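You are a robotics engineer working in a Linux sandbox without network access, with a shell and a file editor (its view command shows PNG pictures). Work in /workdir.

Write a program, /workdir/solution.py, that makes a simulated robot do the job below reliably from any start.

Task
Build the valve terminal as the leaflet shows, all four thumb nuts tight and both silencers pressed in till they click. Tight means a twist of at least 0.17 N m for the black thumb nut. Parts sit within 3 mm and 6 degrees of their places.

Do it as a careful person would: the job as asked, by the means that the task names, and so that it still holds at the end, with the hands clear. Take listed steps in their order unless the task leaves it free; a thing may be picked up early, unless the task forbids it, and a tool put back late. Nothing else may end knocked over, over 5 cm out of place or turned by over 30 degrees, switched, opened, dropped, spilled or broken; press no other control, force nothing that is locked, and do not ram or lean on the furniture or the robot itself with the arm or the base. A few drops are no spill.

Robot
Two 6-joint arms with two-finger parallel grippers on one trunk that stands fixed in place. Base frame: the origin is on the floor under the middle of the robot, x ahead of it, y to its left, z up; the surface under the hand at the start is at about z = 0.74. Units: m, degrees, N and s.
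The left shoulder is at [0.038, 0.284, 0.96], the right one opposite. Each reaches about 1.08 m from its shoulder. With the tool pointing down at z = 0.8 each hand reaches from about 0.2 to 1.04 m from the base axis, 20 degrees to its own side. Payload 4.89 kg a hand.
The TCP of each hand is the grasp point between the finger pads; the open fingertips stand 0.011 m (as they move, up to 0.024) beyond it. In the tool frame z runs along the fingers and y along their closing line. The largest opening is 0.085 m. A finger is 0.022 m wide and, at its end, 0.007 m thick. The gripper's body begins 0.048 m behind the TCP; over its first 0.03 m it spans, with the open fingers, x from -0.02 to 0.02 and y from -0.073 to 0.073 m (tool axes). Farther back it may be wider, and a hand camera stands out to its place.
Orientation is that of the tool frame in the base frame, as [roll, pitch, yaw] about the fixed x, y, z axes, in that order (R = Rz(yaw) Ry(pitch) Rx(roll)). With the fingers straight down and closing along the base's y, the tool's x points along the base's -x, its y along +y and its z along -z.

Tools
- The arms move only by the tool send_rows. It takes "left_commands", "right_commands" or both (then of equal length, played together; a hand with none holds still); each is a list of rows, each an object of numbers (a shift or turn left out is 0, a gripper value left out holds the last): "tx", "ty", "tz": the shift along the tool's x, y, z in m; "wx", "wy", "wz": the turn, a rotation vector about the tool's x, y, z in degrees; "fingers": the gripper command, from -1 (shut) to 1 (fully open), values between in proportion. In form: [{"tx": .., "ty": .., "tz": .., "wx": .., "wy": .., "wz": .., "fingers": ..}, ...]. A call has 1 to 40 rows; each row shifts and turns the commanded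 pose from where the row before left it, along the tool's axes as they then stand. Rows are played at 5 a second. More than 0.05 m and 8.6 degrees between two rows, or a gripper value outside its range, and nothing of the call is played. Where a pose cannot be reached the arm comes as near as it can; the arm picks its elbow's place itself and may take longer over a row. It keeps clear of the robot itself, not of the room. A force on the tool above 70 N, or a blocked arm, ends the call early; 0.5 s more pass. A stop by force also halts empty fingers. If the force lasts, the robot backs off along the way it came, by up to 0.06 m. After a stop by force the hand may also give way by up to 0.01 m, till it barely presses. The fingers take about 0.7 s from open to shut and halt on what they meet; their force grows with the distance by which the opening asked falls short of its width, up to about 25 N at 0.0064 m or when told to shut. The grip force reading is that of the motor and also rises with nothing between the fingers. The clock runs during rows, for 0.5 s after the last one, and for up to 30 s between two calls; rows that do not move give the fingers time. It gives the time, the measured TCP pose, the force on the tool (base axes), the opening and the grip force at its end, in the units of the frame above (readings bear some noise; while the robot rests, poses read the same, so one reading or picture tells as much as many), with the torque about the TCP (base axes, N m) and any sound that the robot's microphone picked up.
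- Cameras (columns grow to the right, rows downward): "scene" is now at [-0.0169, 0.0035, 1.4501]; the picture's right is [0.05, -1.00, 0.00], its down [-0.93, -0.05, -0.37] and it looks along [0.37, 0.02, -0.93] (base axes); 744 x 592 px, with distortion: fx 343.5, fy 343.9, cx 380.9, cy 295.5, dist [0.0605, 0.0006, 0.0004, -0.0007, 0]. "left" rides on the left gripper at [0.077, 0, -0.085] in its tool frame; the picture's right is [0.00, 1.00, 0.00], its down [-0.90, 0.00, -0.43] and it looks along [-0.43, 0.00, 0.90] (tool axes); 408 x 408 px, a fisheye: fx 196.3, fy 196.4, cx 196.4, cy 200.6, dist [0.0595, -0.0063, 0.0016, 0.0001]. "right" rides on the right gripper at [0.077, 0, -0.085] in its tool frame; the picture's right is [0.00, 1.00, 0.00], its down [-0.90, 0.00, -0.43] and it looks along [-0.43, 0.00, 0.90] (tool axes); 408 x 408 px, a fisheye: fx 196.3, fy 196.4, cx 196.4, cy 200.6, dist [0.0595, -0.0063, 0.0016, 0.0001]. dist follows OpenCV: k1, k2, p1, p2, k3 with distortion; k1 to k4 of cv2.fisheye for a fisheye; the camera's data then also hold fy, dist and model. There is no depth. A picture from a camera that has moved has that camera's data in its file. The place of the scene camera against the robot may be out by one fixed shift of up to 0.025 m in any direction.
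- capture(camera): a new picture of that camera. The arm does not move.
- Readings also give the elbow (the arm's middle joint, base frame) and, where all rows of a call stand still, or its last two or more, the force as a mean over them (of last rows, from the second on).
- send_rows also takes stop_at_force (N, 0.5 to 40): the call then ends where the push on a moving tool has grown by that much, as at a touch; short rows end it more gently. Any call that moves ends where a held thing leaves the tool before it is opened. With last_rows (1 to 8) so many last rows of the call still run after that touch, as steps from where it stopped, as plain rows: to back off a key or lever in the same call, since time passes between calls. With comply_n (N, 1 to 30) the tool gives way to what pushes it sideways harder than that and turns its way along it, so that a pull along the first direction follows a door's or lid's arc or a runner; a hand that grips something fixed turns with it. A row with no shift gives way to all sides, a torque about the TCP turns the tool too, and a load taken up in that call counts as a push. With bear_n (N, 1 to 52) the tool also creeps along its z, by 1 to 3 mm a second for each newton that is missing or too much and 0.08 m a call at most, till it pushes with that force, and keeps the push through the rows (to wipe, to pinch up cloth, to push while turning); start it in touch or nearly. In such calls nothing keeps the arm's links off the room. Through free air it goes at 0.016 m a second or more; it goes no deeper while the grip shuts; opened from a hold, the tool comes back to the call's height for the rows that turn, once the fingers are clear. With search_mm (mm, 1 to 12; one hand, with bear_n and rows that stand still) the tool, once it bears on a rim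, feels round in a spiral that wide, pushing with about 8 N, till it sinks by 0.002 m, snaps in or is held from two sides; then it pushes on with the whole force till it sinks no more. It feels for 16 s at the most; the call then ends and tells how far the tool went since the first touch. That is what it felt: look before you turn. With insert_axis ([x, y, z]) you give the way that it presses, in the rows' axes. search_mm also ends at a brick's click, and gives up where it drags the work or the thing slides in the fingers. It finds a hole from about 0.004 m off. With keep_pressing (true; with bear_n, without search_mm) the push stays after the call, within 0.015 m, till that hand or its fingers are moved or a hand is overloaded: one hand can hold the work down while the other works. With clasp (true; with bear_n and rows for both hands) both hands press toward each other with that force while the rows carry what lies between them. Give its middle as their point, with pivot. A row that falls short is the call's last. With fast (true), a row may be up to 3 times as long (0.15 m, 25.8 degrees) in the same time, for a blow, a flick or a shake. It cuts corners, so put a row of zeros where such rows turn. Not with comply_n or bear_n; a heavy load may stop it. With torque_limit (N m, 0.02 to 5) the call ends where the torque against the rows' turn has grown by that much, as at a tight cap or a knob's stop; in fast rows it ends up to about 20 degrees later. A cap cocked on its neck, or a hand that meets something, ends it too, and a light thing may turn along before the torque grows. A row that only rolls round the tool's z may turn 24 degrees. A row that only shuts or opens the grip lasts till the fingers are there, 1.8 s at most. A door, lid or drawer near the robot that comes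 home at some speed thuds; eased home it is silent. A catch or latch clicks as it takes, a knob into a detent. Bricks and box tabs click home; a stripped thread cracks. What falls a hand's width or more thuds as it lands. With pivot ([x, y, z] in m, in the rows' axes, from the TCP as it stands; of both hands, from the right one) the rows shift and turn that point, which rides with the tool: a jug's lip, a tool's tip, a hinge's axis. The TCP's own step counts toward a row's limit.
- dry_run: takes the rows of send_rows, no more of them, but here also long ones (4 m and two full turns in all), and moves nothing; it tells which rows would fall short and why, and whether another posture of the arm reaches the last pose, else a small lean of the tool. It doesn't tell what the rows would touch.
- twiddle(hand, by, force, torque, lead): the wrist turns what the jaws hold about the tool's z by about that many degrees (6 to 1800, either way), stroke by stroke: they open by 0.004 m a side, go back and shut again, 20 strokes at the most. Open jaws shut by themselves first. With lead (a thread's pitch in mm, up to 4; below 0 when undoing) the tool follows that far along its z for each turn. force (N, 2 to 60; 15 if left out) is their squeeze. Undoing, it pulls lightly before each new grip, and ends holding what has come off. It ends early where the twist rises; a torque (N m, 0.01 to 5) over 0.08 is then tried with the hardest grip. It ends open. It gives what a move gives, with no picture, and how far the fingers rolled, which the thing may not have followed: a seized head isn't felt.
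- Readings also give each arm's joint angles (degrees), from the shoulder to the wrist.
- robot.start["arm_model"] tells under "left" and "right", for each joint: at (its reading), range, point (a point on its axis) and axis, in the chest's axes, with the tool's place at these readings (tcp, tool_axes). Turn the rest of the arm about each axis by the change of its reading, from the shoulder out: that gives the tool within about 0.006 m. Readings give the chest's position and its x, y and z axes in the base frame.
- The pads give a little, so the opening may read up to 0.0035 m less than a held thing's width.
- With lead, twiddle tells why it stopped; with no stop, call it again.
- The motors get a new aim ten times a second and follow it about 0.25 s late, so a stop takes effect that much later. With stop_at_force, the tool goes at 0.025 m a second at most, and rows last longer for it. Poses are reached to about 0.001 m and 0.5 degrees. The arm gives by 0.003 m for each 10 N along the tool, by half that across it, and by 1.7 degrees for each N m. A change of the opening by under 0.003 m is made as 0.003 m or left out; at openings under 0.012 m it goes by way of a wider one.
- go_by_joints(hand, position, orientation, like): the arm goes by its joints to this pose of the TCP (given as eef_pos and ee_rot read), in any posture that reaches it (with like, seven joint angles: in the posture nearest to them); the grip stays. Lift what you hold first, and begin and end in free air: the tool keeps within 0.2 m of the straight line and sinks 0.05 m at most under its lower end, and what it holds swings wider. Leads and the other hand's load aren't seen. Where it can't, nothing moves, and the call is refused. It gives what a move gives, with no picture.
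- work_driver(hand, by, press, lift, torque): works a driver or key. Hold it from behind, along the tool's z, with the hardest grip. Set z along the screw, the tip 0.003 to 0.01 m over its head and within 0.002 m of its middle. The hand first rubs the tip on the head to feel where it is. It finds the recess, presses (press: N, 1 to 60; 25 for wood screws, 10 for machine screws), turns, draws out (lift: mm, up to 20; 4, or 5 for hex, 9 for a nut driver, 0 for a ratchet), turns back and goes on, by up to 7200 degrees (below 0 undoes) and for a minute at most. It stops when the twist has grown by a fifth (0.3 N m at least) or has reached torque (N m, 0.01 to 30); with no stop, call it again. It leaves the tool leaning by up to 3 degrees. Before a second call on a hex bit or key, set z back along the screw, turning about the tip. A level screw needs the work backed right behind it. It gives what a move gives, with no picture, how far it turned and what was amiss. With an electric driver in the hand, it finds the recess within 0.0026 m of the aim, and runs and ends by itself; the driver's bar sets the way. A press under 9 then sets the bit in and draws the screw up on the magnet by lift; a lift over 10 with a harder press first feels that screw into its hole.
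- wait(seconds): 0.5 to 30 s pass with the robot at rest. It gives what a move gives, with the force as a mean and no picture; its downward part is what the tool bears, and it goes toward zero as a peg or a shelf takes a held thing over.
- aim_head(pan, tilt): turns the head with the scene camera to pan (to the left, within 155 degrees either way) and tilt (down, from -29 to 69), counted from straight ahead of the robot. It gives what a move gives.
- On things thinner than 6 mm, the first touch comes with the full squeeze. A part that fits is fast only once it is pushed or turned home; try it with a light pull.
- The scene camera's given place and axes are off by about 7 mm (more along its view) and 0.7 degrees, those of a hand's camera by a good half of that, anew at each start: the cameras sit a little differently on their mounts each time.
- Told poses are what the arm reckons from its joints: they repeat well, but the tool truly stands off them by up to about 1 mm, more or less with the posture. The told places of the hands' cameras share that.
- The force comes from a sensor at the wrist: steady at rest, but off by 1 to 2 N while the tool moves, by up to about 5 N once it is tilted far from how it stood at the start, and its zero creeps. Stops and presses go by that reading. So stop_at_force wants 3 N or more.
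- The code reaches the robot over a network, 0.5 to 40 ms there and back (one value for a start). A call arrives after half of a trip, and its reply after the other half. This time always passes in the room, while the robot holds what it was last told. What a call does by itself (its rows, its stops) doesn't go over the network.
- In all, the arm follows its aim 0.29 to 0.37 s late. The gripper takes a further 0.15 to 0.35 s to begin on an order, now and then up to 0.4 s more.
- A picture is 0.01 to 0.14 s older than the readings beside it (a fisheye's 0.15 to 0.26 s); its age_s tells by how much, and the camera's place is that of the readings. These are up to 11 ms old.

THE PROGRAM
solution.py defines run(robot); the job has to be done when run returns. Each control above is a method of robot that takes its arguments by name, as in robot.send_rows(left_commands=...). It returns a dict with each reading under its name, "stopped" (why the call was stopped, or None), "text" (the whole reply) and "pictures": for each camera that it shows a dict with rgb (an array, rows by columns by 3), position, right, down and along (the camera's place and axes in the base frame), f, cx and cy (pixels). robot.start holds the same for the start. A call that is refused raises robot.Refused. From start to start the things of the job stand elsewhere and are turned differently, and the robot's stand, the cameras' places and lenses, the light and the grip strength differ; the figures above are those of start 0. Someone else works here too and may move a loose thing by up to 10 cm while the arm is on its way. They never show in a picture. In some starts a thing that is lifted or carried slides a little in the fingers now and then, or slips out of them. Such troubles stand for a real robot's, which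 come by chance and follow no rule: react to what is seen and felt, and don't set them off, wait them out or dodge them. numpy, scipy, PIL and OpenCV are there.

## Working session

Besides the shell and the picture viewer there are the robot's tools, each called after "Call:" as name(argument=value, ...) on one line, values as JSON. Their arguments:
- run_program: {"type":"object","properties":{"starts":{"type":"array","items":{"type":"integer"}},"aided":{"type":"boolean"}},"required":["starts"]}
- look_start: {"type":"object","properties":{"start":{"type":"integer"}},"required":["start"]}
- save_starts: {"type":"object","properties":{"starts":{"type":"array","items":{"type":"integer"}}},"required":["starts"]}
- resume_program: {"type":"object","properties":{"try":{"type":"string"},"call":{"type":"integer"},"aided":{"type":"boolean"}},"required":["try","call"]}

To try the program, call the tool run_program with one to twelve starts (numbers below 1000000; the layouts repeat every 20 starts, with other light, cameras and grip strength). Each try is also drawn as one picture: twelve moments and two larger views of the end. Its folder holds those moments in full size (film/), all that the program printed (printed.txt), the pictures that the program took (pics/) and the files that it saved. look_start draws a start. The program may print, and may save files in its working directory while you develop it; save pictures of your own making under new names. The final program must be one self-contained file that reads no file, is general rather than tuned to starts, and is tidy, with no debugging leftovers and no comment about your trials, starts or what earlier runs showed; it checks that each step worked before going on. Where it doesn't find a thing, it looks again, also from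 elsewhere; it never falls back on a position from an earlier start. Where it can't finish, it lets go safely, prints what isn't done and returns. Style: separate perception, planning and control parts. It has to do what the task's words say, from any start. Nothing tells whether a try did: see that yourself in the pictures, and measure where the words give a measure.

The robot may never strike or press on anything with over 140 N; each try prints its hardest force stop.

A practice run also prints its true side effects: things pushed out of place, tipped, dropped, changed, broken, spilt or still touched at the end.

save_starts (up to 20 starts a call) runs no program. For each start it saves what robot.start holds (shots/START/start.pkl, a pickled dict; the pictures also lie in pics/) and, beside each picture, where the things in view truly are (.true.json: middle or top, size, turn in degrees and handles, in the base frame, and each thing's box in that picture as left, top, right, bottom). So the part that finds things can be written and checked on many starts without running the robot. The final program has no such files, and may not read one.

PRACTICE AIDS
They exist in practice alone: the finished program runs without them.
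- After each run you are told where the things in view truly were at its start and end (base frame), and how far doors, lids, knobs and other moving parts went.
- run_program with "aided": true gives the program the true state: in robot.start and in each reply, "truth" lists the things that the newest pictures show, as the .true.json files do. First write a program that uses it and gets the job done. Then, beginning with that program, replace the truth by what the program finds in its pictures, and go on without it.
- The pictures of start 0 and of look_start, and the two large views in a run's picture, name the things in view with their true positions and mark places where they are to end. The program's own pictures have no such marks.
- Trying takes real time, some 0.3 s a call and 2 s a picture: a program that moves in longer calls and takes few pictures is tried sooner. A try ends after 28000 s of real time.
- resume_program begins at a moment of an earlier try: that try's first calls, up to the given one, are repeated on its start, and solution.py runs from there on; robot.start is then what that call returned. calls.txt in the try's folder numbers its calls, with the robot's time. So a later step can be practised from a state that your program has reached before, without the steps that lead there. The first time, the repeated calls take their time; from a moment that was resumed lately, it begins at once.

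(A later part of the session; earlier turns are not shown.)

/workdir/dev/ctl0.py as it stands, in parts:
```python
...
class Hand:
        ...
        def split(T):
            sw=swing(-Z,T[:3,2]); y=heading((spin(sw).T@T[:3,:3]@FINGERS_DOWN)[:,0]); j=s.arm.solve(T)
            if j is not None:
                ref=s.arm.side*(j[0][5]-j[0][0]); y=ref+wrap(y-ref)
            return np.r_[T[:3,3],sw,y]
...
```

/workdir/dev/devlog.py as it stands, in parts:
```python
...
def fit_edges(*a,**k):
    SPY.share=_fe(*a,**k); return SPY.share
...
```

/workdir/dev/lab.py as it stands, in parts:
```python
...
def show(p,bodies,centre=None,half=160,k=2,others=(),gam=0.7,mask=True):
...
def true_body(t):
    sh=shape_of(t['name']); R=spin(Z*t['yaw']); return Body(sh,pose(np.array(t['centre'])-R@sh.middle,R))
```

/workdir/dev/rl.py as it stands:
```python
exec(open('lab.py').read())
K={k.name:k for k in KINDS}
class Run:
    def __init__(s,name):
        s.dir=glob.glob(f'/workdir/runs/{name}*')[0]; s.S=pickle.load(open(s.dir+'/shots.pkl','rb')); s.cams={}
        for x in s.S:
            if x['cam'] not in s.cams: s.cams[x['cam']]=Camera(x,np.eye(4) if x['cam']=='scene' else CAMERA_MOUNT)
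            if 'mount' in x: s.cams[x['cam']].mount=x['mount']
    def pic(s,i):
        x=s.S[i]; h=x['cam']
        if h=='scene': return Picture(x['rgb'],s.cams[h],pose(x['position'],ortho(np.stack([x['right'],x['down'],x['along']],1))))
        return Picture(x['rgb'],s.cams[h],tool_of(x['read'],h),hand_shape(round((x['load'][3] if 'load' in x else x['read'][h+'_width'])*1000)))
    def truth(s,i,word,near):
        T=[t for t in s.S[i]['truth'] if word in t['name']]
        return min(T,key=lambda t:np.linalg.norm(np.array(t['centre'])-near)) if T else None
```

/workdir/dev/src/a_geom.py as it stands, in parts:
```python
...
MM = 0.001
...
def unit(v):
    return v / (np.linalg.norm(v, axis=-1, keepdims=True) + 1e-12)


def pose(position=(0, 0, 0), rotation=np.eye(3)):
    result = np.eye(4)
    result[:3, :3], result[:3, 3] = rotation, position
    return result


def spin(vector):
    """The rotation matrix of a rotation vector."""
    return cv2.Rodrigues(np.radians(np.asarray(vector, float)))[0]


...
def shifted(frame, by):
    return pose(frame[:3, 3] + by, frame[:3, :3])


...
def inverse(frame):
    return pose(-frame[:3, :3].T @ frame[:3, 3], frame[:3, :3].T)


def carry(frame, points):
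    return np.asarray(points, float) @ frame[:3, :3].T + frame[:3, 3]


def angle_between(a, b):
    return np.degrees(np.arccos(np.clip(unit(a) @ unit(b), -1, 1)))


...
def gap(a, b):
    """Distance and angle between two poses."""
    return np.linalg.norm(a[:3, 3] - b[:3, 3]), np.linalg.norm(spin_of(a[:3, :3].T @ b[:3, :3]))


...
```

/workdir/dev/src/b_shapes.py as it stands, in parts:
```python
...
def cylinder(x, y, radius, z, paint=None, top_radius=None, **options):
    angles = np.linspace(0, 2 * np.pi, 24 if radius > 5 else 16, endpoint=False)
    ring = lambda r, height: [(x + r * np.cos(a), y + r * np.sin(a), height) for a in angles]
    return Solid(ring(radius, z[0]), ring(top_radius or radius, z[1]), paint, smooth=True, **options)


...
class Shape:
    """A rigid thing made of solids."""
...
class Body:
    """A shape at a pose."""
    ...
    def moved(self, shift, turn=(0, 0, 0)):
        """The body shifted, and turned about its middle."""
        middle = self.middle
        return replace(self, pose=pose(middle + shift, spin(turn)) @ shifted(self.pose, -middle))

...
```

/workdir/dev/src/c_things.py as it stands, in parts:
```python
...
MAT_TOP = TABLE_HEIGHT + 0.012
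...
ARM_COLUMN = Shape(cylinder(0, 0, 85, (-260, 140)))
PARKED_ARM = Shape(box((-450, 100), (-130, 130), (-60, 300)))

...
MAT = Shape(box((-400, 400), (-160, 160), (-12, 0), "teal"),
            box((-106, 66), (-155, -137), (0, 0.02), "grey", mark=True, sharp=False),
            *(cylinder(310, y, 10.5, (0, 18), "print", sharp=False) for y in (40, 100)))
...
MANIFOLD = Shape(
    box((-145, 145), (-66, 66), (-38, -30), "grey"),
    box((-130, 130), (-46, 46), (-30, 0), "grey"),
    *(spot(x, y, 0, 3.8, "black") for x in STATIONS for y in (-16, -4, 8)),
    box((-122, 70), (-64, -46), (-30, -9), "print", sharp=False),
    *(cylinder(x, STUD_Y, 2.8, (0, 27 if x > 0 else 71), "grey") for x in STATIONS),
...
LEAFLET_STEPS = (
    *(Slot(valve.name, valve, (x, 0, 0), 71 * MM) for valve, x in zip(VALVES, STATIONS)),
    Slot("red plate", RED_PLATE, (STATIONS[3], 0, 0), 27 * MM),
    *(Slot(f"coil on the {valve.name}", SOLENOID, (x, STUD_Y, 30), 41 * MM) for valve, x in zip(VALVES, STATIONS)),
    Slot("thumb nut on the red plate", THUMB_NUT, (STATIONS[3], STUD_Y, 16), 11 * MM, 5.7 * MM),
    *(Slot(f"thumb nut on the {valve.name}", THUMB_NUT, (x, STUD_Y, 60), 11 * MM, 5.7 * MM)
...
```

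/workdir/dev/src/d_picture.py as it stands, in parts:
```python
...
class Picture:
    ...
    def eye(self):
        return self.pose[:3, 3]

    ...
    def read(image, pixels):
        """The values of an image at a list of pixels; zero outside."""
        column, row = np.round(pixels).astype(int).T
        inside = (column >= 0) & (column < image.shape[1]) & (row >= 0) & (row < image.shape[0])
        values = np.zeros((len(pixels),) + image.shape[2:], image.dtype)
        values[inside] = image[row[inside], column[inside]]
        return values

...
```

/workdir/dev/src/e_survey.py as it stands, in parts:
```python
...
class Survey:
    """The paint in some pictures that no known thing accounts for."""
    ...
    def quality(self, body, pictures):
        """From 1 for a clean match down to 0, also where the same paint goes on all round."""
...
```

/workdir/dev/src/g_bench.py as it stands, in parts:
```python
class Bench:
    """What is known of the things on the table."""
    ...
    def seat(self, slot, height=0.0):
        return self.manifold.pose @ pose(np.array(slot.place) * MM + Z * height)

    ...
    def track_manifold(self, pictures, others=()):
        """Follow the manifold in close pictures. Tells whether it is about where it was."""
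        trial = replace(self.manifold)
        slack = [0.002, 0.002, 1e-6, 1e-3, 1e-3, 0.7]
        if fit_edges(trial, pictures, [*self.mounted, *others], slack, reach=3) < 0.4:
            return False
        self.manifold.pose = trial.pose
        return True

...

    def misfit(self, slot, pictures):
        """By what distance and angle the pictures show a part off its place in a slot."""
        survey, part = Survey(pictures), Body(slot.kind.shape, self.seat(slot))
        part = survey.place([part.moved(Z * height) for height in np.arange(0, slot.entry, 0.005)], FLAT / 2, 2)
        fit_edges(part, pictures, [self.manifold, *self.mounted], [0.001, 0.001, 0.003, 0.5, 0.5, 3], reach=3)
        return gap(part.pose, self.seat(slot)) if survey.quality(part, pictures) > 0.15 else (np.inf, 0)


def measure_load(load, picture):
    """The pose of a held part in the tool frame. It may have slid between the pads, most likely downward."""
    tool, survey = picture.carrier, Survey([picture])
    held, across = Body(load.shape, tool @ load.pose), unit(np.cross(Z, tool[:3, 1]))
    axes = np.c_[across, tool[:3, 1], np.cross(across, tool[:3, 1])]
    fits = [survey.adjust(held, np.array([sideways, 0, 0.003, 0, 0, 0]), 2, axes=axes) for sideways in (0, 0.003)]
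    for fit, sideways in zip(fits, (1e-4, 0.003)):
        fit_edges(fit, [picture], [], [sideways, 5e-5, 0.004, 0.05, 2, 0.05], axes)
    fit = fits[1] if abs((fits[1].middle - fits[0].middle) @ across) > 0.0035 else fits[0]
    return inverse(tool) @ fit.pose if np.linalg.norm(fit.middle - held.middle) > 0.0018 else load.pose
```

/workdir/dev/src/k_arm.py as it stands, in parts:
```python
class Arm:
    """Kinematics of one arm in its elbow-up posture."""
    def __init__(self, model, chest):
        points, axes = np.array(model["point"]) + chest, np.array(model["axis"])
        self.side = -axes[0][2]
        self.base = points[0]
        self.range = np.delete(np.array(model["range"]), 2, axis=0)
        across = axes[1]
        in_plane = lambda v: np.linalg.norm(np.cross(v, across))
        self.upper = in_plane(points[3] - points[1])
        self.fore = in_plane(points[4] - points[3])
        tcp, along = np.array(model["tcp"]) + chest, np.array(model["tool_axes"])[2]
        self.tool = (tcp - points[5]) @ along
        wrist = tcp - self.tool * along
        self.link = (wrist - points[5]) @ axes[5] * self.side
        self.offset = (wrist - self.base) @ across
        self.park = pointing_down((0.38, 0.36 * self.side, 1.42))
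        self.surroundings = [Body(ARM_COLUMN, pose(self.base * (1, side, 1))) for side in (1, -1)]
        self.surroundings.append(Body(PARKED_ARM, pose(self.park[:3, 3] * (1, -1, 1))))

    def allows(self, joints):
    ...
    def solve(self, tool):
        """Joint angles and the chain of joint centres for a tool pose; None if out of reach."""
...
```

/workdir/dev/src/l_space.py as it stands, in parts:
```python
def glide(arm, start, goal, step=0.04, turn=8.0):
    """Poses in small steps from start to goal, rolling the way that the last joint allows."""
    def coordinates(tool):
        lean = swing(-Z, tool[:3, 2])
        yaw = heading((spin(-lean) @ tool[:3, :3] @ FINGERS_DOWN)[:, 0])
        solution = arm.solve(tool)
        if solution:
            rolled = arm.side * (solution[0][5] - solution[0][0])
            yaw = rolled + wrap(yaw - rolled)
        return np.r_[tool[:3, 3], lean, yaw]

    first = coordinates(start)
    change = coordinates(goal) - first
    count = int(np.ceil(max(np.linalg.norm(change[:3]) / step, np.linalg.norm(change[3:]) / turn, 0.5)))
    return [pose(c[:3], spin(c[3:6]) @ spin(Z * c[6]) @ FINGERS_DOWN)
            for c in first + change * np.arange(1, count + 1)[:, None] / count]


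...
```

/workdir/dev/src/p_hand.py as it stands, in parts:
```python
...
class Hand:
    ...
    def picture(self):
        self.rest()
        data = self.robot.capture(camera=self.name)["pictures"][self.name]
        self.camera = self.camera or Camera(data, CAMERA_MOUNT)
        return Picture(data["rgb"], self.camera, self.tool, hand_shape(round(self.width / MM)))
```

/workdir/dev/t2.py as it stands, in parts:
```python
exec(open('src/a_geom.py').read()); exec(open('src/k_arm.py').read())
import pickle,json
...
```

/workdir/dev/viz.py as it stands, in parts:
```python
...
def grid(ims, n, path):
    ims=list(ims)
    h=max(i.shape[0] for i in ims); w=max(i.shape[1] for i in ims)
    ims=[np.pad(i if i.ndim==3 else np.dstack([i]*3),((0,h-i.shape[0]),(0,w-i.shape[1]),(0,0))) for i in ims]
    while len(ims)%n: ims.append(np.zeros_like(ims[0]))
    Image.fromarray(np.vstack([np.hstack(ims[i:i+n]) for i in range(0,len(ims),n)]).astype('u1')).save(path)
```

View /workdir/tmp/a.png

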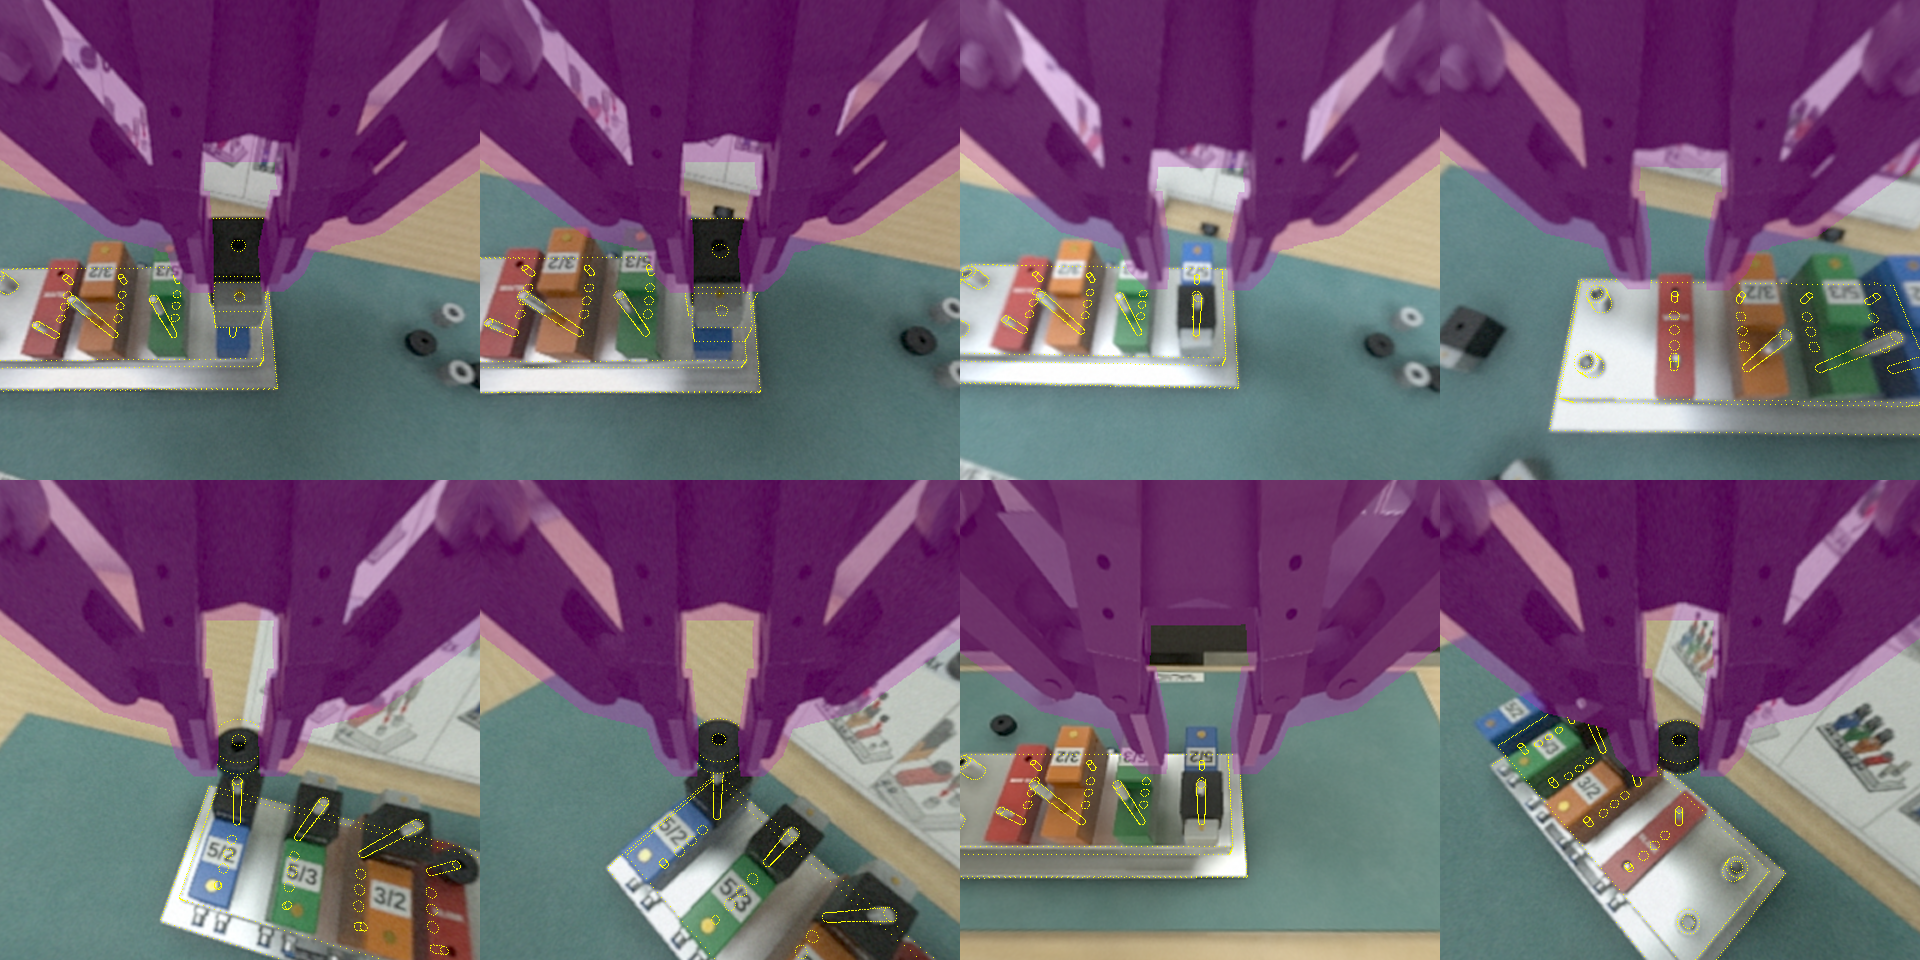

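```bash
cd /workdir/dev; cat runs 2>/dev/null; grep -n -i -A3 twiddle ../runs/007_start5/printed.txt | head -40; cat > x2.py <<'E'
exec(open('rl.py').read())
def measure2(load, picture, verbose=False):
    tool = picture.carrier
    held, across = Body(load.shape, tool @ load.pose), unit(np.cross(Z, tool[:3, 1]))
    axes = np.c_[across, tool[:3, 1], np.cross(across, tool[:3, 1])]
    out=[]
    for drop in np.arange(-2,13,2)*MM:
        fit=held.moved(-axes[:,2]*np.sign(axes[2,2])*drop)
        s=fit_edges(fit,[picture],[],[1e-4,5e-5,0.002,0.05,1,0.05],axes,reach=2)
        out.append((s,fit))
    return held,out
for name in ('015_start5','016_start5','016_start18'):
  r=Run(name)
  for i,x in enumerate(r.S):
    if 'load' not in x: continue
    if i and 'load' in r.S[i-1]: continue
    p=r.pic(i); k=K[x['load'][0]]; tool=p.carrier
    t0=time.time()
    held,out=measure2(Body(k.shape,x['load'][1]),p)
    t=r.truth(i,k.name.split()[-1],held.middle)
    print(i,k.name[:9].ljust(9),'true drop %.1f'%((held.middle-t['centre'])[2]*1e3),t['tilt'],' '.join('%.2f/%4.1f'%(s,(held.middle-f.middle)[2]*1e3) for s,f in out),'%.1fs'%(time.time()-t0))
E
OMP_NUM_THREADS=1 python x2.py
```

```text
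51:twiddle t 98.8 p [0.457  0.0839 0.8838] e [ 0.4 -0.3  5.1] [  -0.3   -0.2 -179.6] F [0.1, -0.4, 0.2] M [0.06, 0.01, -0.01] w 0.0381 0.0 ['fingers rolled: 360.0', 'strokes: 3'] 
52-[25.2, 13.4, 0.0, 115.7, 129.0, 89.8, -154.3]
53-   truth [([0.277, -0.367, 0.759], -151.0, 0, [0.752, 0.767]), ([0.49, -0.218, 0.759], -16.0, 0, [0.752, 0.767]), ([0.556, -0.362, 0.75], 122.0, 24, [0.736, 0.763]), ([0.457, 0.084, 0.862], 4.0, 0, [0.855, 0.87])]
54:twiddle t 128.4 p [0.4562 0.084  0.8828] e [-0.4 -0.2  4.1] [  -0.6    0.5 -179.3] F [-0.1, 0.0, 0.5] M [-0.01, -0.01, 0.0] w 0.0381 0.1 ['fingers rolled: 360.0', 'strokes: 3'] 
55-[25.4, 13.6, 0.0, 115.5, 128.6, 90.1, -153.7]
56-   truth [([0.277, -0.367, 0.759], -152.0, 0, [0.752, 0.767]), ([0.49, -0.218, 0.759], -17.0, 0, [0.752, 0.767]), ([0.556, -0.362, 0.75], 122.0, 24, [0.736, 0.763]), ([0.457, 0.084, 0.861], 4.0, 0, [0.854, 0.869])]
57:twiddle t 193.3 p [0.4569 0.0839 0.8819] e [ 0.3 -0.3  3.2] [   0.1    0.9 -178.6] F [0.5, 0.1, 0.6] M [-0.01, 0.08, 0.01] w 0.0381 0.1 ['fingers rolled: 900.0', 'strokes: 6'] 
58-[25.6, 13.7, 0.0, 115.6, 129.2, 90.6, -152.8]
59-   truth [([0.277, -0.367, 0.759], -152.0, 0, [0.752, 0.767]), ([0.49, -0.218, 0.759], -17.0, 0, [0.752, 0.767]), ([0.556, -0.362, 0.75], 122.0, 23, [0.736, 0.763]), ([0.457, 0.084, 0.859], -174.0, 0, [0.851, 0.866])]
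60:twiddle t 252.0 p [0.4565 0.0842 0.8817] e [-0.1  0.   3. ] [  0.5   0.6 -40.8] F [0.2, 0.1, 0.8] M [-0.01, 0.04, 0.01] w 0.0375 0.0 ['fingers rolled: 559.0', 'strokes: 6', 'stopped: the twist at the wrist rose to the torque asked for'] STOP
61-[25.5, 13.8, 0.0, 115.4, 128.7, 90.5, -15.1]
62-   truth [([0.277, -0.367, 0.759], -152.0, 0, [0.752, 0.767]), ([0.49, -0.218, 0.759], -17.0, 0, [0.752, 0.767]), ([0.556, -0.362, 0.75], 122.0, 22, [0.736, 0.763]), ([0.457, 0.084, 0.857], -23.0, 0, [0.85, 0.865])]
63-   truth [([0.277, -0.367, 0.759], -152.0, 0, [0.752, 0.767]), ([0.49, -0.218, 0.759], -17.0, 0, [0.752, 0.767]), ([0.556, -0.362, 0.75], 122.0, 22, [0.736, 0.763]), ([0.457, 0.084, 0.857], -23.0, 0, [0.85, 0.865])]
28 blue valv true drop 6.2 2 0.24/-1.3 0.30/ 1.4 0.37/ 2.9 0.45/ 5.2 0.45/ 5.2 0.59/ 5.8 0.58/ 5.8 0.21/11.0 0.1s
34 green val true drop 0.4 0 0.38/ 0.1 0.38/ 0.1 0.36/ 1.3 0.35/ 1.3 0.18/ 3.8 0.03/ 7.6 0.06/10.4 0.05/10.6 0.1s
40 orange va true drop 0.3 0 0.25/-0.2 0.39/ 0.6 0.39/ 0.6 0.33/ 2.3 0.22/ 4.1 0.13/ 6.2 0.09/ 9.1 0.06/11.5 0.1s
46 red plate true drop 0.6 0 0.84/ 0.2 0.84/ 0.2 0.84/ 0.3 0.84/ 0.3 0.21/ 5.9 0.21/ 6.0 0.20/ 6.2 0.13/14.2 0.1s
34 blue valv true drop 7.1 2 0.29/-0.7 0.34/ 0.6 0.36/ 1.9 0.27/ 4.2 0.44/ 6.3 0.44/ 6.3 0.35/ 9.5 0.25/11.8 0.1s
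40 green val true drop 0.5 1 0.53/-1.1 0.48/-0.2 0.36/ 0.7 0.33/ 4.3 0.33/ 4.4 0.21/ 7.7 0.20/ 9.9 0.18/12.3 0.1s
46 orange va true drop 0.5 0 0.31/-1.9 0.55/ 0.0 0.48/ 0.9 0.46/ 1.0 0.24/ 3.7 0.09/ 8.2 0.14/11.2 0.19/14.0 0.1s
52 red plate true drop 1.1 0 0.51/ 1.5 0.51/ 1.6 0.49/ 1.6 0.51/ 1.6 0.31/ 7.0 0.31/ 7.1 0.31/ 7.3 0.31/ 7.4 0.1s
58 coil      true drop 0.2 0 0.53/ 0.3 0.52/ 0.3 0.52/ 0.3 0.33/ 5.3 0.34/ 5.5 0.25/ 7.2 0.27/ 8.3 0.26/ 9.5 0.1s
69 coil      true drop -0.1 0 0.52/ 0.1 0.52/ 0.1 0.53/ 0.1 0.26/ 5.3 0.26/ 6.3 0.28/ 9.0 0.29/ 9.1 0.31/ 9.2 0.1s
84 coil      true drop -0.3 0 0.63/-0.0 0.63/-0.0 0.63/-0.0 0.35/ 4.9 0.37/ 5.1 0.37/ 5.2 0.26/ 7.5 0.22/12.1 0.1s
95 coil      true drop -0.3 0 0.62/ 0.1 0.60/ 0.2 0.59/ 0.2 0.30/ 5.5 0.30/ 5.6 0.30/ 7.9 0.24/ 8.9 0.18/11.2 0.1s
101 coil      true drop -1.0 1 0.55/ 0.0 0.55/ 0.0 0.55/ 0.1 0.18/ 5.0 0.18/ 6.0 0.23/ 8.7 0.24/ 8.7 0.16/10.5 0.1s
116 thumb nut true drop -1.5 1 0.79/-0.5 0.74/-0.4 0.77/-0.4 0.15/ 4.6 0.34/ 8.9 0.34/ 9.1 0.31/ 9.3 0.35/ 9.6 0.0s
126 thumb nut true drop 5.1 3 0.21/-2.9 0.17/ 1.7 0.53/ 5.0 0.55/ 5.1 0.65/ 5.5 0.55/ 5.7 0.06/10.7 0.14/13.2 0.0s
133 thumb nut true drop -0.6 1 0.67/ 0.3 0.65/ 0.3 0.63/ 0.4 0.17/ 3.7 0.13/ 4.2 0.23/ 9.7 0.21/10.1 0.19/10.2 0.0s
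26 blue valv true drop 0.4 1 0.51/-0.3 0.50/-0.3 0.50/-0.3 0.37/ 0.5 0.28/ 2.0 0.16/ 5.6 0.17/10.7 0.18/11.3 0.1s
32 green val true drop -0.4 0 0.57/-0.9 0.57/-0.9 0.56/-0.9 0.31/ 0.4 0.16/ 4.0 0.14/ 7.6 0.09/ 9.7 0.16/11.7 0.1s
43 orange va true drop -0.2 0 0.52/-0.2 0.51/-0.2 0.31/ 2.1 0.30/ 2.2 0.24/ 4.2 0.09/ 8.7 0.14/11.7 0.16/12.3 0.1s
61 red plate true drop -0.5 0 0.69/-0.0 0.70/ 0.0 0.70/ 0.1 0.71/ 0.2 0.49/ 1.2 0.39/ 2.5 0.28/ 5.7 0.20/14.2 0.1s
72 red plate true drop 0.0 0 0.67/-0.2 0.68/ 0.2 0.67/ 0.2 0.29/ 5.1 0.29/ 5.2 0.28/ 5.4 0.28/ 5.4 0.19/12.9 0.1s
78 coil      true drop -1.7 0 0.64/-1.1 0.62/-1.0 0.33/ 3.5 0.32/ 3.7 0.31/ 3.9 0.22/ 8.6 0.22/10.6 0.25/12.2 0.1s
89 coil      true drop -0.4 0 0.62/ 0.4 0.62/ 0.4 0.62/ 0.4 0.27/ 5.5 0.27/ 5.7 0.24/ 8.3 0.25/ 8.5 0.27/12.1 0.1s
100 coil      true drop -0.7 0 0.70/ 0.4 0.71/ 0.4 0.71/ 0.4 0.30/ 5.1 0.33/ 5.3 0.24/ 7.9 0.28/11.0 0.28/11.6 0.1s
111 coil      true drop -1.0 0 0.64/-0.3 0.65/-0.2 0.65/-0.2 0.35/ 4.8 0.35/ 5.0 0.29/ 7.6 0.27/10.3 0.30/12.6 0.1s
130 coil      true drop -0.0 0 0.62/-0.4 0.62/-0.4 0.62/-0.4 0.23/ 5.6 0.21/ 5.8 0.22/ 9.7 0.23/ 9.7 0.22/ 9.8 0.1s
134 coil      true drop 0.2 0 0.47/-0.2 0.47/-0.1 0.47/-0.1 0.31/ 5.1 0.31/ 5.3 0.31/ 5.6 0.24/ 9.6 0.24/12.3 0.1s
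140 coil      true drop -0.3 0 0.55/-0.5 0.55/-0.5 0.55/-0.5 0.31/ 4.9 0.30/ 5.1 0.30/ 5.4 0.20/ 9.3 0.20/12.5 0.1s
144 coil      true drop 0.4 0 0.56/ 0.5 0.56/ 0.5 0.56/ 0.5 0.57/ 0.6 0.30/ 6.3 0.30/ 6.5 0.27/ 7.4 0.23/10.9 0.1s
149 coil      true drop -0.2 0 0.65/ 0.6 0.65/ 0.6 0.65/ 0.6 0.31/ 5.4 0.33/ 5.6 0.34/ 6.2 0.24/ 9.0 0.23/12.7 0.1s
153 coil      true drop 0.7 1 0.66/ 0.4 0.65/ 0.5 0.66/ 0.6 0.65/ 0.6 0.32/ 6.6 0.32/ 6.8 0.33/ 7.1 0.21/13.5 0.1s
```

```bash
cd /workdir/dev; cat > x1.py <<'E'
exec(open('rl.py').read())
r=Run('016_start18'); ims=[]
print(r.S[50]['truth'])
mat=Body(MAT,pose((0.433,-0.02,MAT_TOP),spin(Z*-90)))
for i in (46,47,48,49,50,55,60):
    p=r.pic(i); t=r.truth(i,'plate',np.zeros(3))
    ims.append(show(p,[true_body(t),mat],half=160,k=1.5,mask=False))
grid(ims,4,'../tmp/a.png')
st=pickle.load(open(glob.glob('/workdir/shots/*/start.pkl')[0],'rb'))
a=Arm(st['arm_model']['left'],np.array(st['chest position'])); print(a.solve(a.park), a.range, a.base)
E
OMP_NUM_THREADS=1 python x1.py
```

```text
[{'name': 'valve manifold', 'centre': [0.445, -0.017, 0.806], 'size': [0.29, 0.132, 0.109], 'yaw': 105.0, 'tilt': 0, 'foot_top_z': [0.752, 0.861]}, {'name': 'blue valve', 'centre': [0.471, -0.117, 0.812], 'size': [0.026, 0.09, 0.044], 'yaw': 104.0, 'tilt': 0, 'foot_top_z': [0.79, 0.834]}, {'name': 'solenoid coil', 'centre': [0.3, 0.113, 0.767], 'size': [0.028, 0.046, 0.03], 'yaw': -116.0, 'tilt': 0, 'foot_top_z': [0.752, 0.782]}, {'name': 'green valve', 'centre': [0.459, -0.067, 0.812], 'size': [0.026, 0.09, 0.044], 'yaw': 105.0, 'tilt': 0, 'foot_top_z': [0.79, 0.834]}, {'name': 'solenoid coil', 'centre': [0.313, 0.273, 0.767], 'size': [0.028, 0.046, 0.03], 'yaw': -178.0, 'tilt': 0, 'foot_top_z': [0.752, 0.782]}, {'name': 'orange valve', 'centre': [0.445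, -0.017, 0.812], 'size': [0.026, 0.09, 0.044], 'yaw': 105.0, 'tilt': 0, 'foot_top_z': [0.79, 0.834]}, {'name': 'solenoid coil', 'centre': [0.389, 0.201, 0.767], 'size': [0.028, 0.046, 0.03], 'yaw': 87.0, 'tilt': 0, 'foot_top_z': [0.752, 0.782]}, {'name': 'red blanking plate', 'centre': [0.534, -0.417, 0.76], 'size': [0.026, 0.09, 0.016], 'yaw': 0.0, 'tilt': 0, 'foot_top_z': [0.752, 0.768]}, {'name': 'black thumb nut', 'centre': [0.603, -0.1, 0.752], 'size': [0.025, 0.025, 0.015], 'yaw': -121.0, 'tilt': 53, 'foot_top_z': [0.733, 0.77]}, {'name': 'black thumb nut', 'centre': [0.477, -0.356, 0.759], 'size': [0.025, 0.025, 0.015], 'yaw': 62.0, 'tilt': 0, 'foot_top_z': [0.752, 0.767]}, {'name': 'black thumb nut', 'centre': [0.576, -0.41, 0.759], 'size': [0.025, 0.025, 0.015], 'yaw': -10.0, 'tilt': 0, 'foot_top_z': [0.752, 0.767]}, {'name': 'black thumb nut', 'centre': [0.496, -0.302, 0.759], 'size': [0.025, 0.025, 0.015], 'yaw': -7.0, 'tilt': 0, 'foot_top_z': [0.752, 0.767]}, {'name': 'white silencer', 'centre': [0.625, -0.019, 0.749], 'size': [0.018, 0.018, 0.055], 'yaw': -95.0, 'tilt': 90, 'foot_top_z': [0.738, 0.759]}, {'name': 'white silencer', 'centre': [0.36, -0.404, 0.779], 'size': [0.018, 0.018, 0.055], 'yaw': 101.0, 'tilt': 0, 'foot_top_z': [0.752, 0.807]}, {'name': 'valve terminal board', 'centre': [0.433, -0.02, 0.755], 'size': [0.8, 0.32, 0.03], 'yaw': -90.0, 'tilt': 0, 'foot_top_z': [0.74, 0.77]}]
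(array([-13.661, -10.031,  53.735,  43.704,  90.   , -13.661]), array([[ 0.092,  0.29 ,  0.96 ],
       [ 0.02 ,  0.272,  1.379],
       [-0.012,  0.403,  1.379],
       [ 0.251,  0.467,  1.662],
       [ 0.283,  0.336,  1.662],
       [ 0.38 ,  0.36 ,  1.662]])) [[-170.  170.]
 [ -95.  112.]
 [   2.  164.]
 [ -66.  273.]
 [-170.  170.]
 [-175.  175.]] [0.06 0.42 0.96]
```

View /workdir/tmp/a.png

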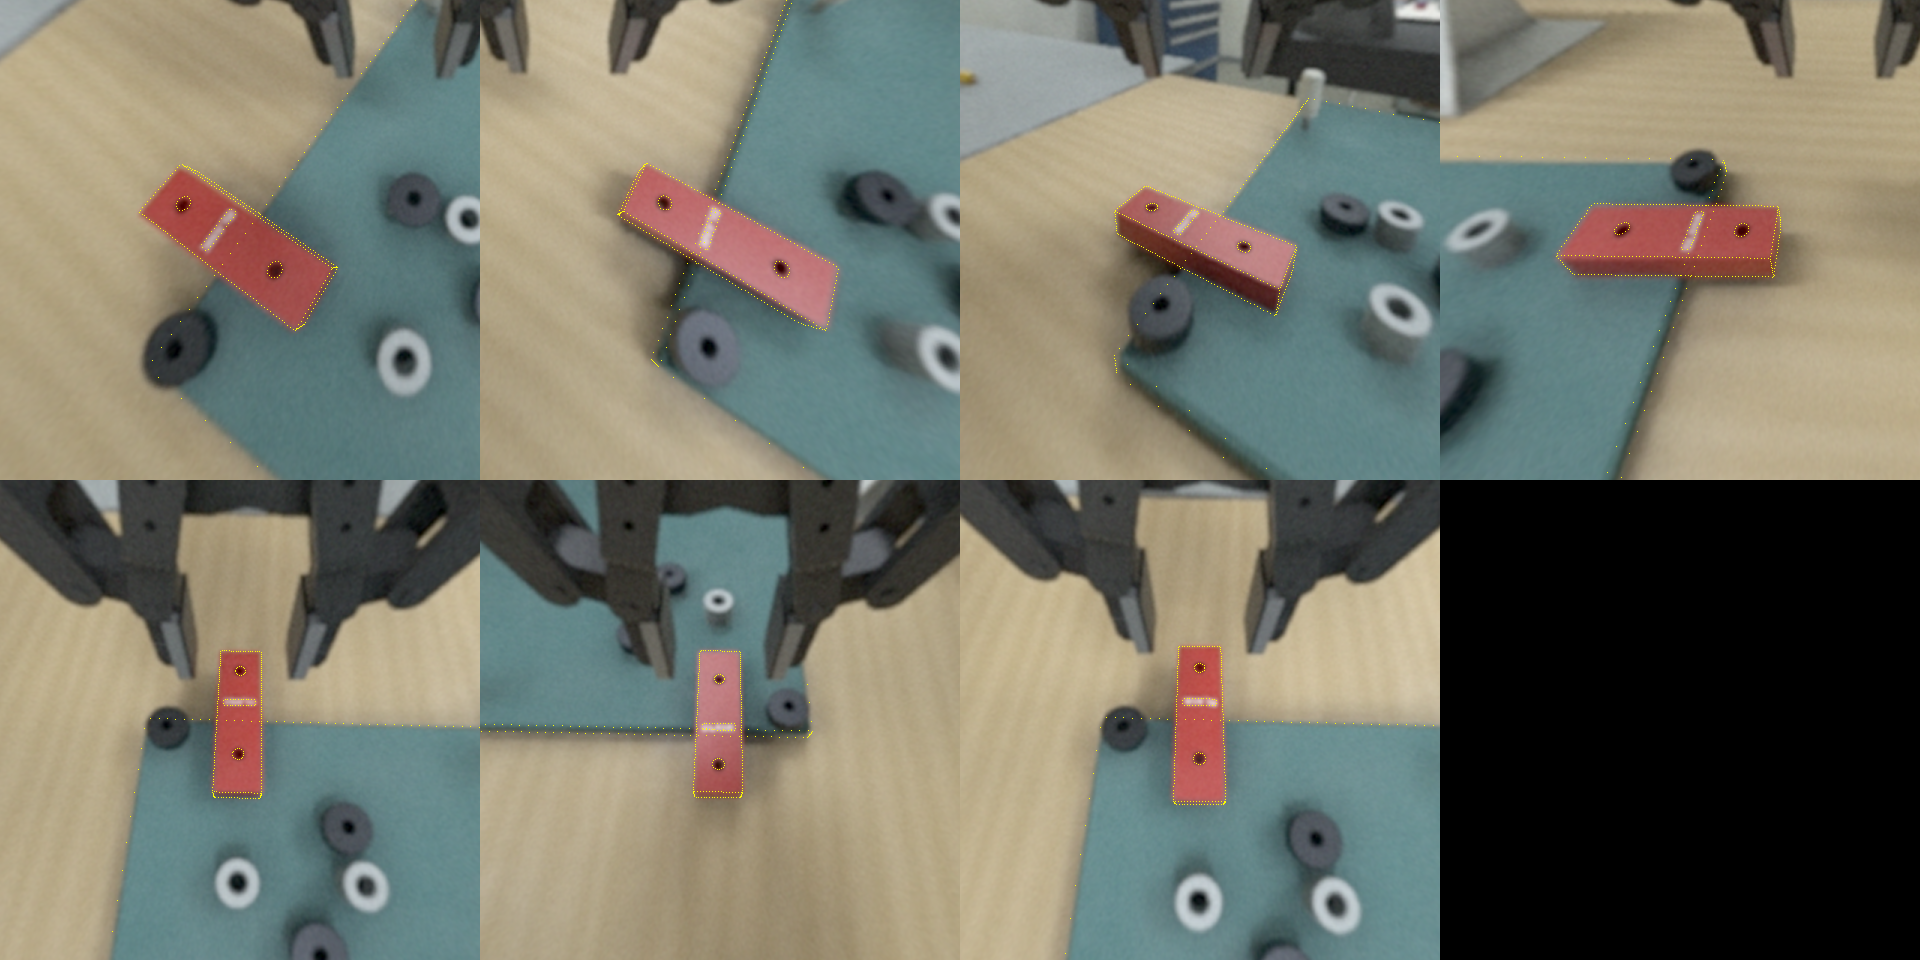

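```bash
cd /workdir/dev; cat > ed.py <<'E'
def sub(path, old, new, count=1):
    s=open('/workdir/dev/'+path).read()
    assert s.count(old)>=1, ('missing', path, old[:60])
    assert count==0 or s.count(old)==count, ('ambiguous', path, s.count(old), old[:60])
    open('/workdir/dev/'+path,'w').write(s.replace(old,new))
def between(path, first, last, new):
    s=open('/workdir/dev/'+path).read()
    a=s.index(first); b=s.index(last,a) if last else len(s)
    open('/workdir/dev/'+path,'w').write(s[:a]+new+s[b:])
E
cat > e1.py <<'E'
from ed import *
sub('src/l_space.py','''    count = int(np.ceil(max(np.linalg.norm(change[:3]) / step, np.linalg.norm(change[3:]) / turn, 0.5)))
''','''    angle = np.linalg.norm(change[3:6]) + abs(change[6])
    count = int(np.ceil(max(np.linalg.norm(change[:3]) / step, angle / turn, 0.5)))
''')
sub('src/c_things.py','''PARKED_ARM =''','''UPPER_ARM = Shape(cylinder(0, 0, 60, (-70, 480)))
PARKED_ARM =''')
sub('src/k_arm.py','''        self.surroundings = [Body(ARM_COLUMN, pose(self.base * (1, side, 1))) for side in (1, -1)]
        self.surroundings.append(Body(PARKED_ARM, pose(self.park[:3, 3] * (1, -1, 1))))
''','''        mirrored = lambda point: pose(point * (1, -1, 1))
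        self.surroundings = [Body(ARM_COLUMN, pose(self.base)), Body(ARM_COLUMN, mirrored(self.base)),
                             Body(UPPER_ARM, mirrored(self.solve(self.park)[1][0])),
                             Body(PARKED_ARM, mirrored(self.park[:3, 3]))]
''')
between('src/g_bench.py','    def misfit(',None,'''    def misfit(self, slot, pictures):
        """By what distance and angle the pictures show a part off its place in a slot."""
        guesses = [Body(slot.kind.shape, self.seat(slot, height)) for height in np.arange(0, slot.entry, 0.003)]
        part = best_by_edges(guesses, pictures, [self.manifold, *self.mounted], [0.001, 0.001, 0.001, 0.5, 0.5, 3])
        return gap(part.pose, self.seat(slot)) if Survey(pictures).quality(part, pictures) > 0.1 else (np.inf, 0)


def best_by_edges(guesses, pictures, others, slack, axes=np.eye(3)):
    """The first of the guesses, fitted to the pictures, unless the edges of another agree clearly better."""
    shares = [fit_edges(guess, pictures, others, slack, axes, reach=2) for guess in guesses]
    return guesses[np.argmax(shares) if max(shares) > shares[0] + 0.08 else 0]


def measure_load(load, picture):
    """The pose of a held part in the tool frame. It may have slid down between the pads, and tipped a little."""
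    tool = picture.carrier
    held, closing = Body(load.shape, tool @ load.pose), tool[:3, 1]
    across = unit(np.cross(closing, Z))
    up = np.cross(across, closing)
    guesses = [replace(held)] + [held.moved(-up * drop, closing * tip)
                                 for drop in np.arange(0.002, 0.013, 0.002) for tip in (0, -2.5, 2.5)]
    fit = best_by_edges(guesses, [picture], [], [2e-4, 5e-5, 0.002, 0.05, 1, 0.05], np.c_[across, closing, up])
    return inverse(tool) @ fit.pose if np.linalg.norm(fit.middle - held.middle) > 0.0018 else load.pose
''')
sub('src/g_bench.py','slack, reach=3) < 0.4:','slack, reach=3) < 0.3:')
E
python e1.py; cat > x2.py <<'E'
exec(open('rl.py').read())
rng=np.random.default_rng(0)
for name in ('015_start5','016_start5','016_start18'):
  r=Run(name)
  for i,x in enumerate(r.S):
    if 'load' in x and not 'load' in r.S[i-1]:
        p=r.pic(i); k=K[x['load'][0]]; tool=p.carrier; t=r.truth(i,k.name.split()[-1],carry(tool@x['load'][1],k.shape.middle)); o=[]
        for up in (0,3,6):
            b=Body(k.shape,tool@measure_load(Body(k.shape,inverse(tool)@shifted(tool@x['load'][1],Z*up*MM)),p)); o.append(str(np.round((b.middle-t['centre'])*1e3,1))+' %.1f'%angle_between(b.pose[:3,2],Z))
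        print(i,k.name[:9].ljust(9),t['tilt'],*o,sep='  ')
    if 'M' in x:
        b=Bench.__new__(Bench); b.filled={s:x['filled'][s.name] for s in LEAFLET_STEPS if s.name in x['filled']}; b.manifold=Body(MANIFOLD,x['M']); p=r.pic(i)
        if 'load' not in x and 'load' in r.S[i-1] and r.S[i-1]['load'][0]!='thumb nut':
            slot=next(s for s in LEAFLET_STEPS if s not in b.filled); d,a=b.misfit(slot,[p])
            q=Survey([p]).quality(Body(slot.kind.shape,b.seat(slot)),[p])
            nxt=LEAFLET_STEPS[LEAFLET_STEPS.index(slot)+1]
            sh=[]
            for _ in range(6):
                v=unit(rng.normal(size=3)*(1,1,0))*rng.uniform(0.008,0.06)
                sh.append(fit_edges(b.manifold.moved(v,Z*rng.normal()*3),[p],b.mounted,[0.002, 0.002, 1e-6, 1e-3, 1e-3, 0.7],reach=3))
            print('     misfit',i,slot.name,'%.1f %.1f q %.2f'%(d*1e3,a,q),'empty next q %.2f'%Survey([p]).quality(Body(nxt.kind.shape,b.seat(nxt)),[p]),'displaced',np.round(sh,2))
E
OMP_NUM_THREADS=1 python x2.py
```

```text
28  blue valv  2  [-0.1 -0.4  0.5] 2.6  [-0.1 -0.4  0.5] 2.6  [-0.1 -0.4  0.5] 2.6
     misfit 30 blue valve 0.4 0.9 q 0.80 empty next q -0.10 displaced [0.31 0.11 0.21 0.15 0.11 0.2 ]
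34  green val  0  [0.4 0.4 0.4] 0.2  [0.4 0.4 0.2] 0.2  [0.4 0.4 0.2] 0.2
     misfit 36 green valve 0.8 0.6 q 0.80 empty next q -0.10 displaced [0.1  0.13 0.13 0.13 0.21 0.12]
40  orange va  0  [0.1 0.3 0.3] 0.2  [ 0.1  0.3 -0.3] 0.8  [ 0.1  0.3 -0.3] 0.8
     misfit 42 orange valve 0.9 0.8 q 0.73 empty next q -0.30 displaced [0.18 0.18 0.14 0.17 0.19 0.15]
46  red plate  0  [0.3 0.1 0.6] 0.4  [0.4 0.1 0.3] 0.7  [0.5 0.1 0.1] 0.3
     misfit 48 red plate 0.5 0.1 q 0.90 empty next q -0.58 displaced [0.11 0.18 0.18 0.16 0.15 0.12]
34  blue valv  2  [-0.2  0.3  0.8] 2.2  [-0.1  0.3  0.7] 2.2  [-0.1  0.3  0.7] 2.2
     misfit 36 blue valve 2.8 0.4 q 0.76 empty next q -0.09 displaced [0.09 0.11 0.09 0.1  0.14 0.11]
40  green val  1  [-1.1 -0.2  0.5] 0.3  [-1.1 -0.2  3.5] 0.3  [-0.8 -0.2  1.7] 1.0
     misfit 42 green valve 1.0 0.8 q 0.82 empty next q -0.11 displaced [0.1  0.18 0.16 0.14 0.21 0.22]
46  orange va  0  [-0.3  0.4  0.5] 0.4  [-0.2  0.3  0.3] 0.2  [-0.2  0.3  0.3] 0.2
     misfit 48 orange valve 0.7 1.3 q 0.72 empty next q -0.30 displaced [0.16 0.13 0.23 0.17 0.12 0.1 ]
52  red plate  0  [0.2 0.2 1.1] 0.2  [ 0.1  0.1 -0.4] 0.3  [ 0.1  0.1 -0.3] 0.3
     misfit 54 red plate 0.8 0.1 q 0.88 empty next q -0.56 displaced [0.35 0.21 0.24 0.15 0.11 0.12]
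58  coil       0  [-0.7  0.1  0.2] 0.2  [-0.5  0.1  0. ] 0.2  [-0.6  0.1 -0. ] 1.2
     misfit 60 coil on the blue valve 0.6 0.3 q 0.33 empty next q -0.59 displaced [0.25 0.17 0.15 0.17 0.23 0.14]
69  coil       0  [ 0.2  0.3 -0.1] 0.1  [ 0.2  0.3 -0.3] 0.5  [ 0.2  0.3 -0.2] 0.5
     misfit 71 coil on the blue valve 1.1 0.2 q 0.59 empty next q -0.58 displaced [0.11 0.12 0.16 0.17 0.14 0.14]
84  coil       0  [ 0.6 -0.2 -0.3] 0.1  [ 0.6 -0.2 -0.3] 0.1  [ 0.5 -0.2 -0.4] 0.1
     misfit 86 coil on the green valve 0.4 1.0 q 0.70 empty next q -0.51 displaced [0.19 0.2  0.21 0.2  0.2  0.21]
95  coil       0  [ 0.2  0.2 -0.3] 0.1  [ 0.3  0.1 -0.5] 0.1  [ 0.3  0.1 -0.5] 0.1
     misfit 97 coil on the green valve 1.3 0.3 q 0.42 empty next q -0.51 displaced [0.23 0.14 0.16 0.1  0.19 0.19]
101  coil       1  [-0.   0.1 -1. ] 0.4  [ 0.1  0.1 -1.1] 0.4  [ 0.   0.1 -0.9] 1.1
     misfit 103 coil on the orange valve 0.7 0.9 q 0.48 empty next q -0.64 displaced [0.18 0.18 0.13 0.16 0.16 0.17]
116  thumb nut  1  [-0.1 -0.3 -1.5] 0.3  [-0.2 -0.3 -1. ] 0.3  [-0.2 -0.3 -1. ] 0.3
126  thumb nut  3  [-0.1 -0.1 -0.4] 0.1  [-0.1 -0.1 -0.1] 2.3  [-0.1 -0.1 -0.5] 0.1
133  thumb nut  1  [ 0.5  0.  -0.6] 0.3  [ 0.5 -0.  -0.8] 0.3  [ 0.4 -0.1 -0.7] 2.4
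26  blue valv  1  [0.8 0.5 0.4] 0.4  [0.6 0.4 0.6] 0.4  [0.5 0.4 0.5] 0.5
     misfit 28 blue valve 0.6 0.9 q 0.73 empty next q -0.10 displaced [0.17 0.15 0.14 0.14 0.2  0.23]
32  green val  0  [ 1.2 -0.  -0.4] 0.1  [ 1.1 -0.   0.6] 0.2  [ 1.1 -0.   0.6] 0.2
     misfit 34 green valve 1.1 0.6 q 0.78 empty next q -0.20 displaced [0.14 0.1  0.1  0.1  0.12 0.12]
43  orange va  0  [ 1.2  0.1 -0.2] 0.2  [ 1.   0.1 -0.2] 0.7  [ 1.1  0.1 -0.1] 0.7
     misfit 45 orange valve 1.0 0.6 q 0.64 empty next q -0.30 displaced [0.13 0.12 0.16 0.17 0.16 0.23]
61  red plate  0  [ 0.1 -0.7 -0.5] 0.2  [ 0.1 -0.7 -0.4] 0.4  [ 0.1 -0.7 -0.4] 0.4
     misfit 63 red plate 2.0 0.3 q 0.84 empty next q -0.72 displaced [0.12 0.12 0.08 0.11 0.09 0.18]
72  red plate  0  [-0.3 -0.6  0. ] 0.1  [-0.2 -0.6  0.2] 0.4  [-0.1 -0.5  0.1] 1.0
     misfit 74 red plate 1.1 0.5 q 0.85 empty next q -0.70 displaced [0.13 0.15 0.17 0.13 0.15 0.19]
78  coil       0  [-0.5 -1.  -1.7] 0.3  [-0.5 -1.  -0.6] 0.4  [-0.5 -1.  -0.7] 0.3
     misfit 80 coil on the blue valve 0.9 1.6 q 0.73 empty next q -0.46 displaced [0.18 0.16 0.36 0.13 0.16 0.13]
89  coil       0  [-0.1 -0.1 -0.4] 0.1  [-0.1 -0.1 -0.8] 0.5  [-0.  -0.1 -0.9] 1.1
     misfit 91 coil on the blue valve 0.7 0.8 q 0.85 empty next q -0.44 displaced [0.16 0.13 0.18 0.27 0.13 0.22]
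100  coil       0  [ 0.5 -0.3 -0.7] 0.3  [ 0.5 -0.3 -1. ] 0.2  [ 0.5 -0.3 -1.1] 0.2
     misfit 102 coil on the blue valve 0.8 0.8 q 0.62 empty next q -0.56 displaced [0.15 0.12 0.17 0.21 0.12 0.13]
111  coil       0  [ 0.4 -0.5 -1. ] 0.0  [ 0.5 -0.5 -0.8] 0.8  [ 0.5 -0.5 -0.8] 0.8
     misfit 113 coil on the blue valve 0.5 1.2 q 0.85 empty next q -0.40 displaced [0.17 0.15 0.25 0.12 0.22 0.18]
130  coil       0  [ 0.4 -0.1 -0. ] 0.2  [ 0.3 -0.1  0.4] 0.4  [ 0.3 -0.1  0.3] 0.3
134  coil       0  [ 0.4 -0.4  0.2] 0.1  [ 0.4 -0.4  0.3] 0.7  [ 0.5 -0.4  0.5] 1.5
140  coil       0  [ 0.8 -0.4 -0.3] 0.1  [ 0.9 -0.4  0.2] 0.9  [ 0.8 -0.4  0.2] 0.9
144  coil       0  [1.2 0.1 0.4] 0.2  [ 1.2  0.1 -0. ] 0.8  [ 1.2  0.1 -0.1] 0.9
149  coil       0  [ 1.1 -0.4 -0.2] 0.2  [ 1.2 -0.3 -0.9] 0.2  [ 1.2 -0.3 -1. ] 0.2
153  coil       1  [0.4 0.1 0.7] 0.3  [0.5 0.2 0.1] 0.6  [0.5 0.2 0.1] 0.9
```

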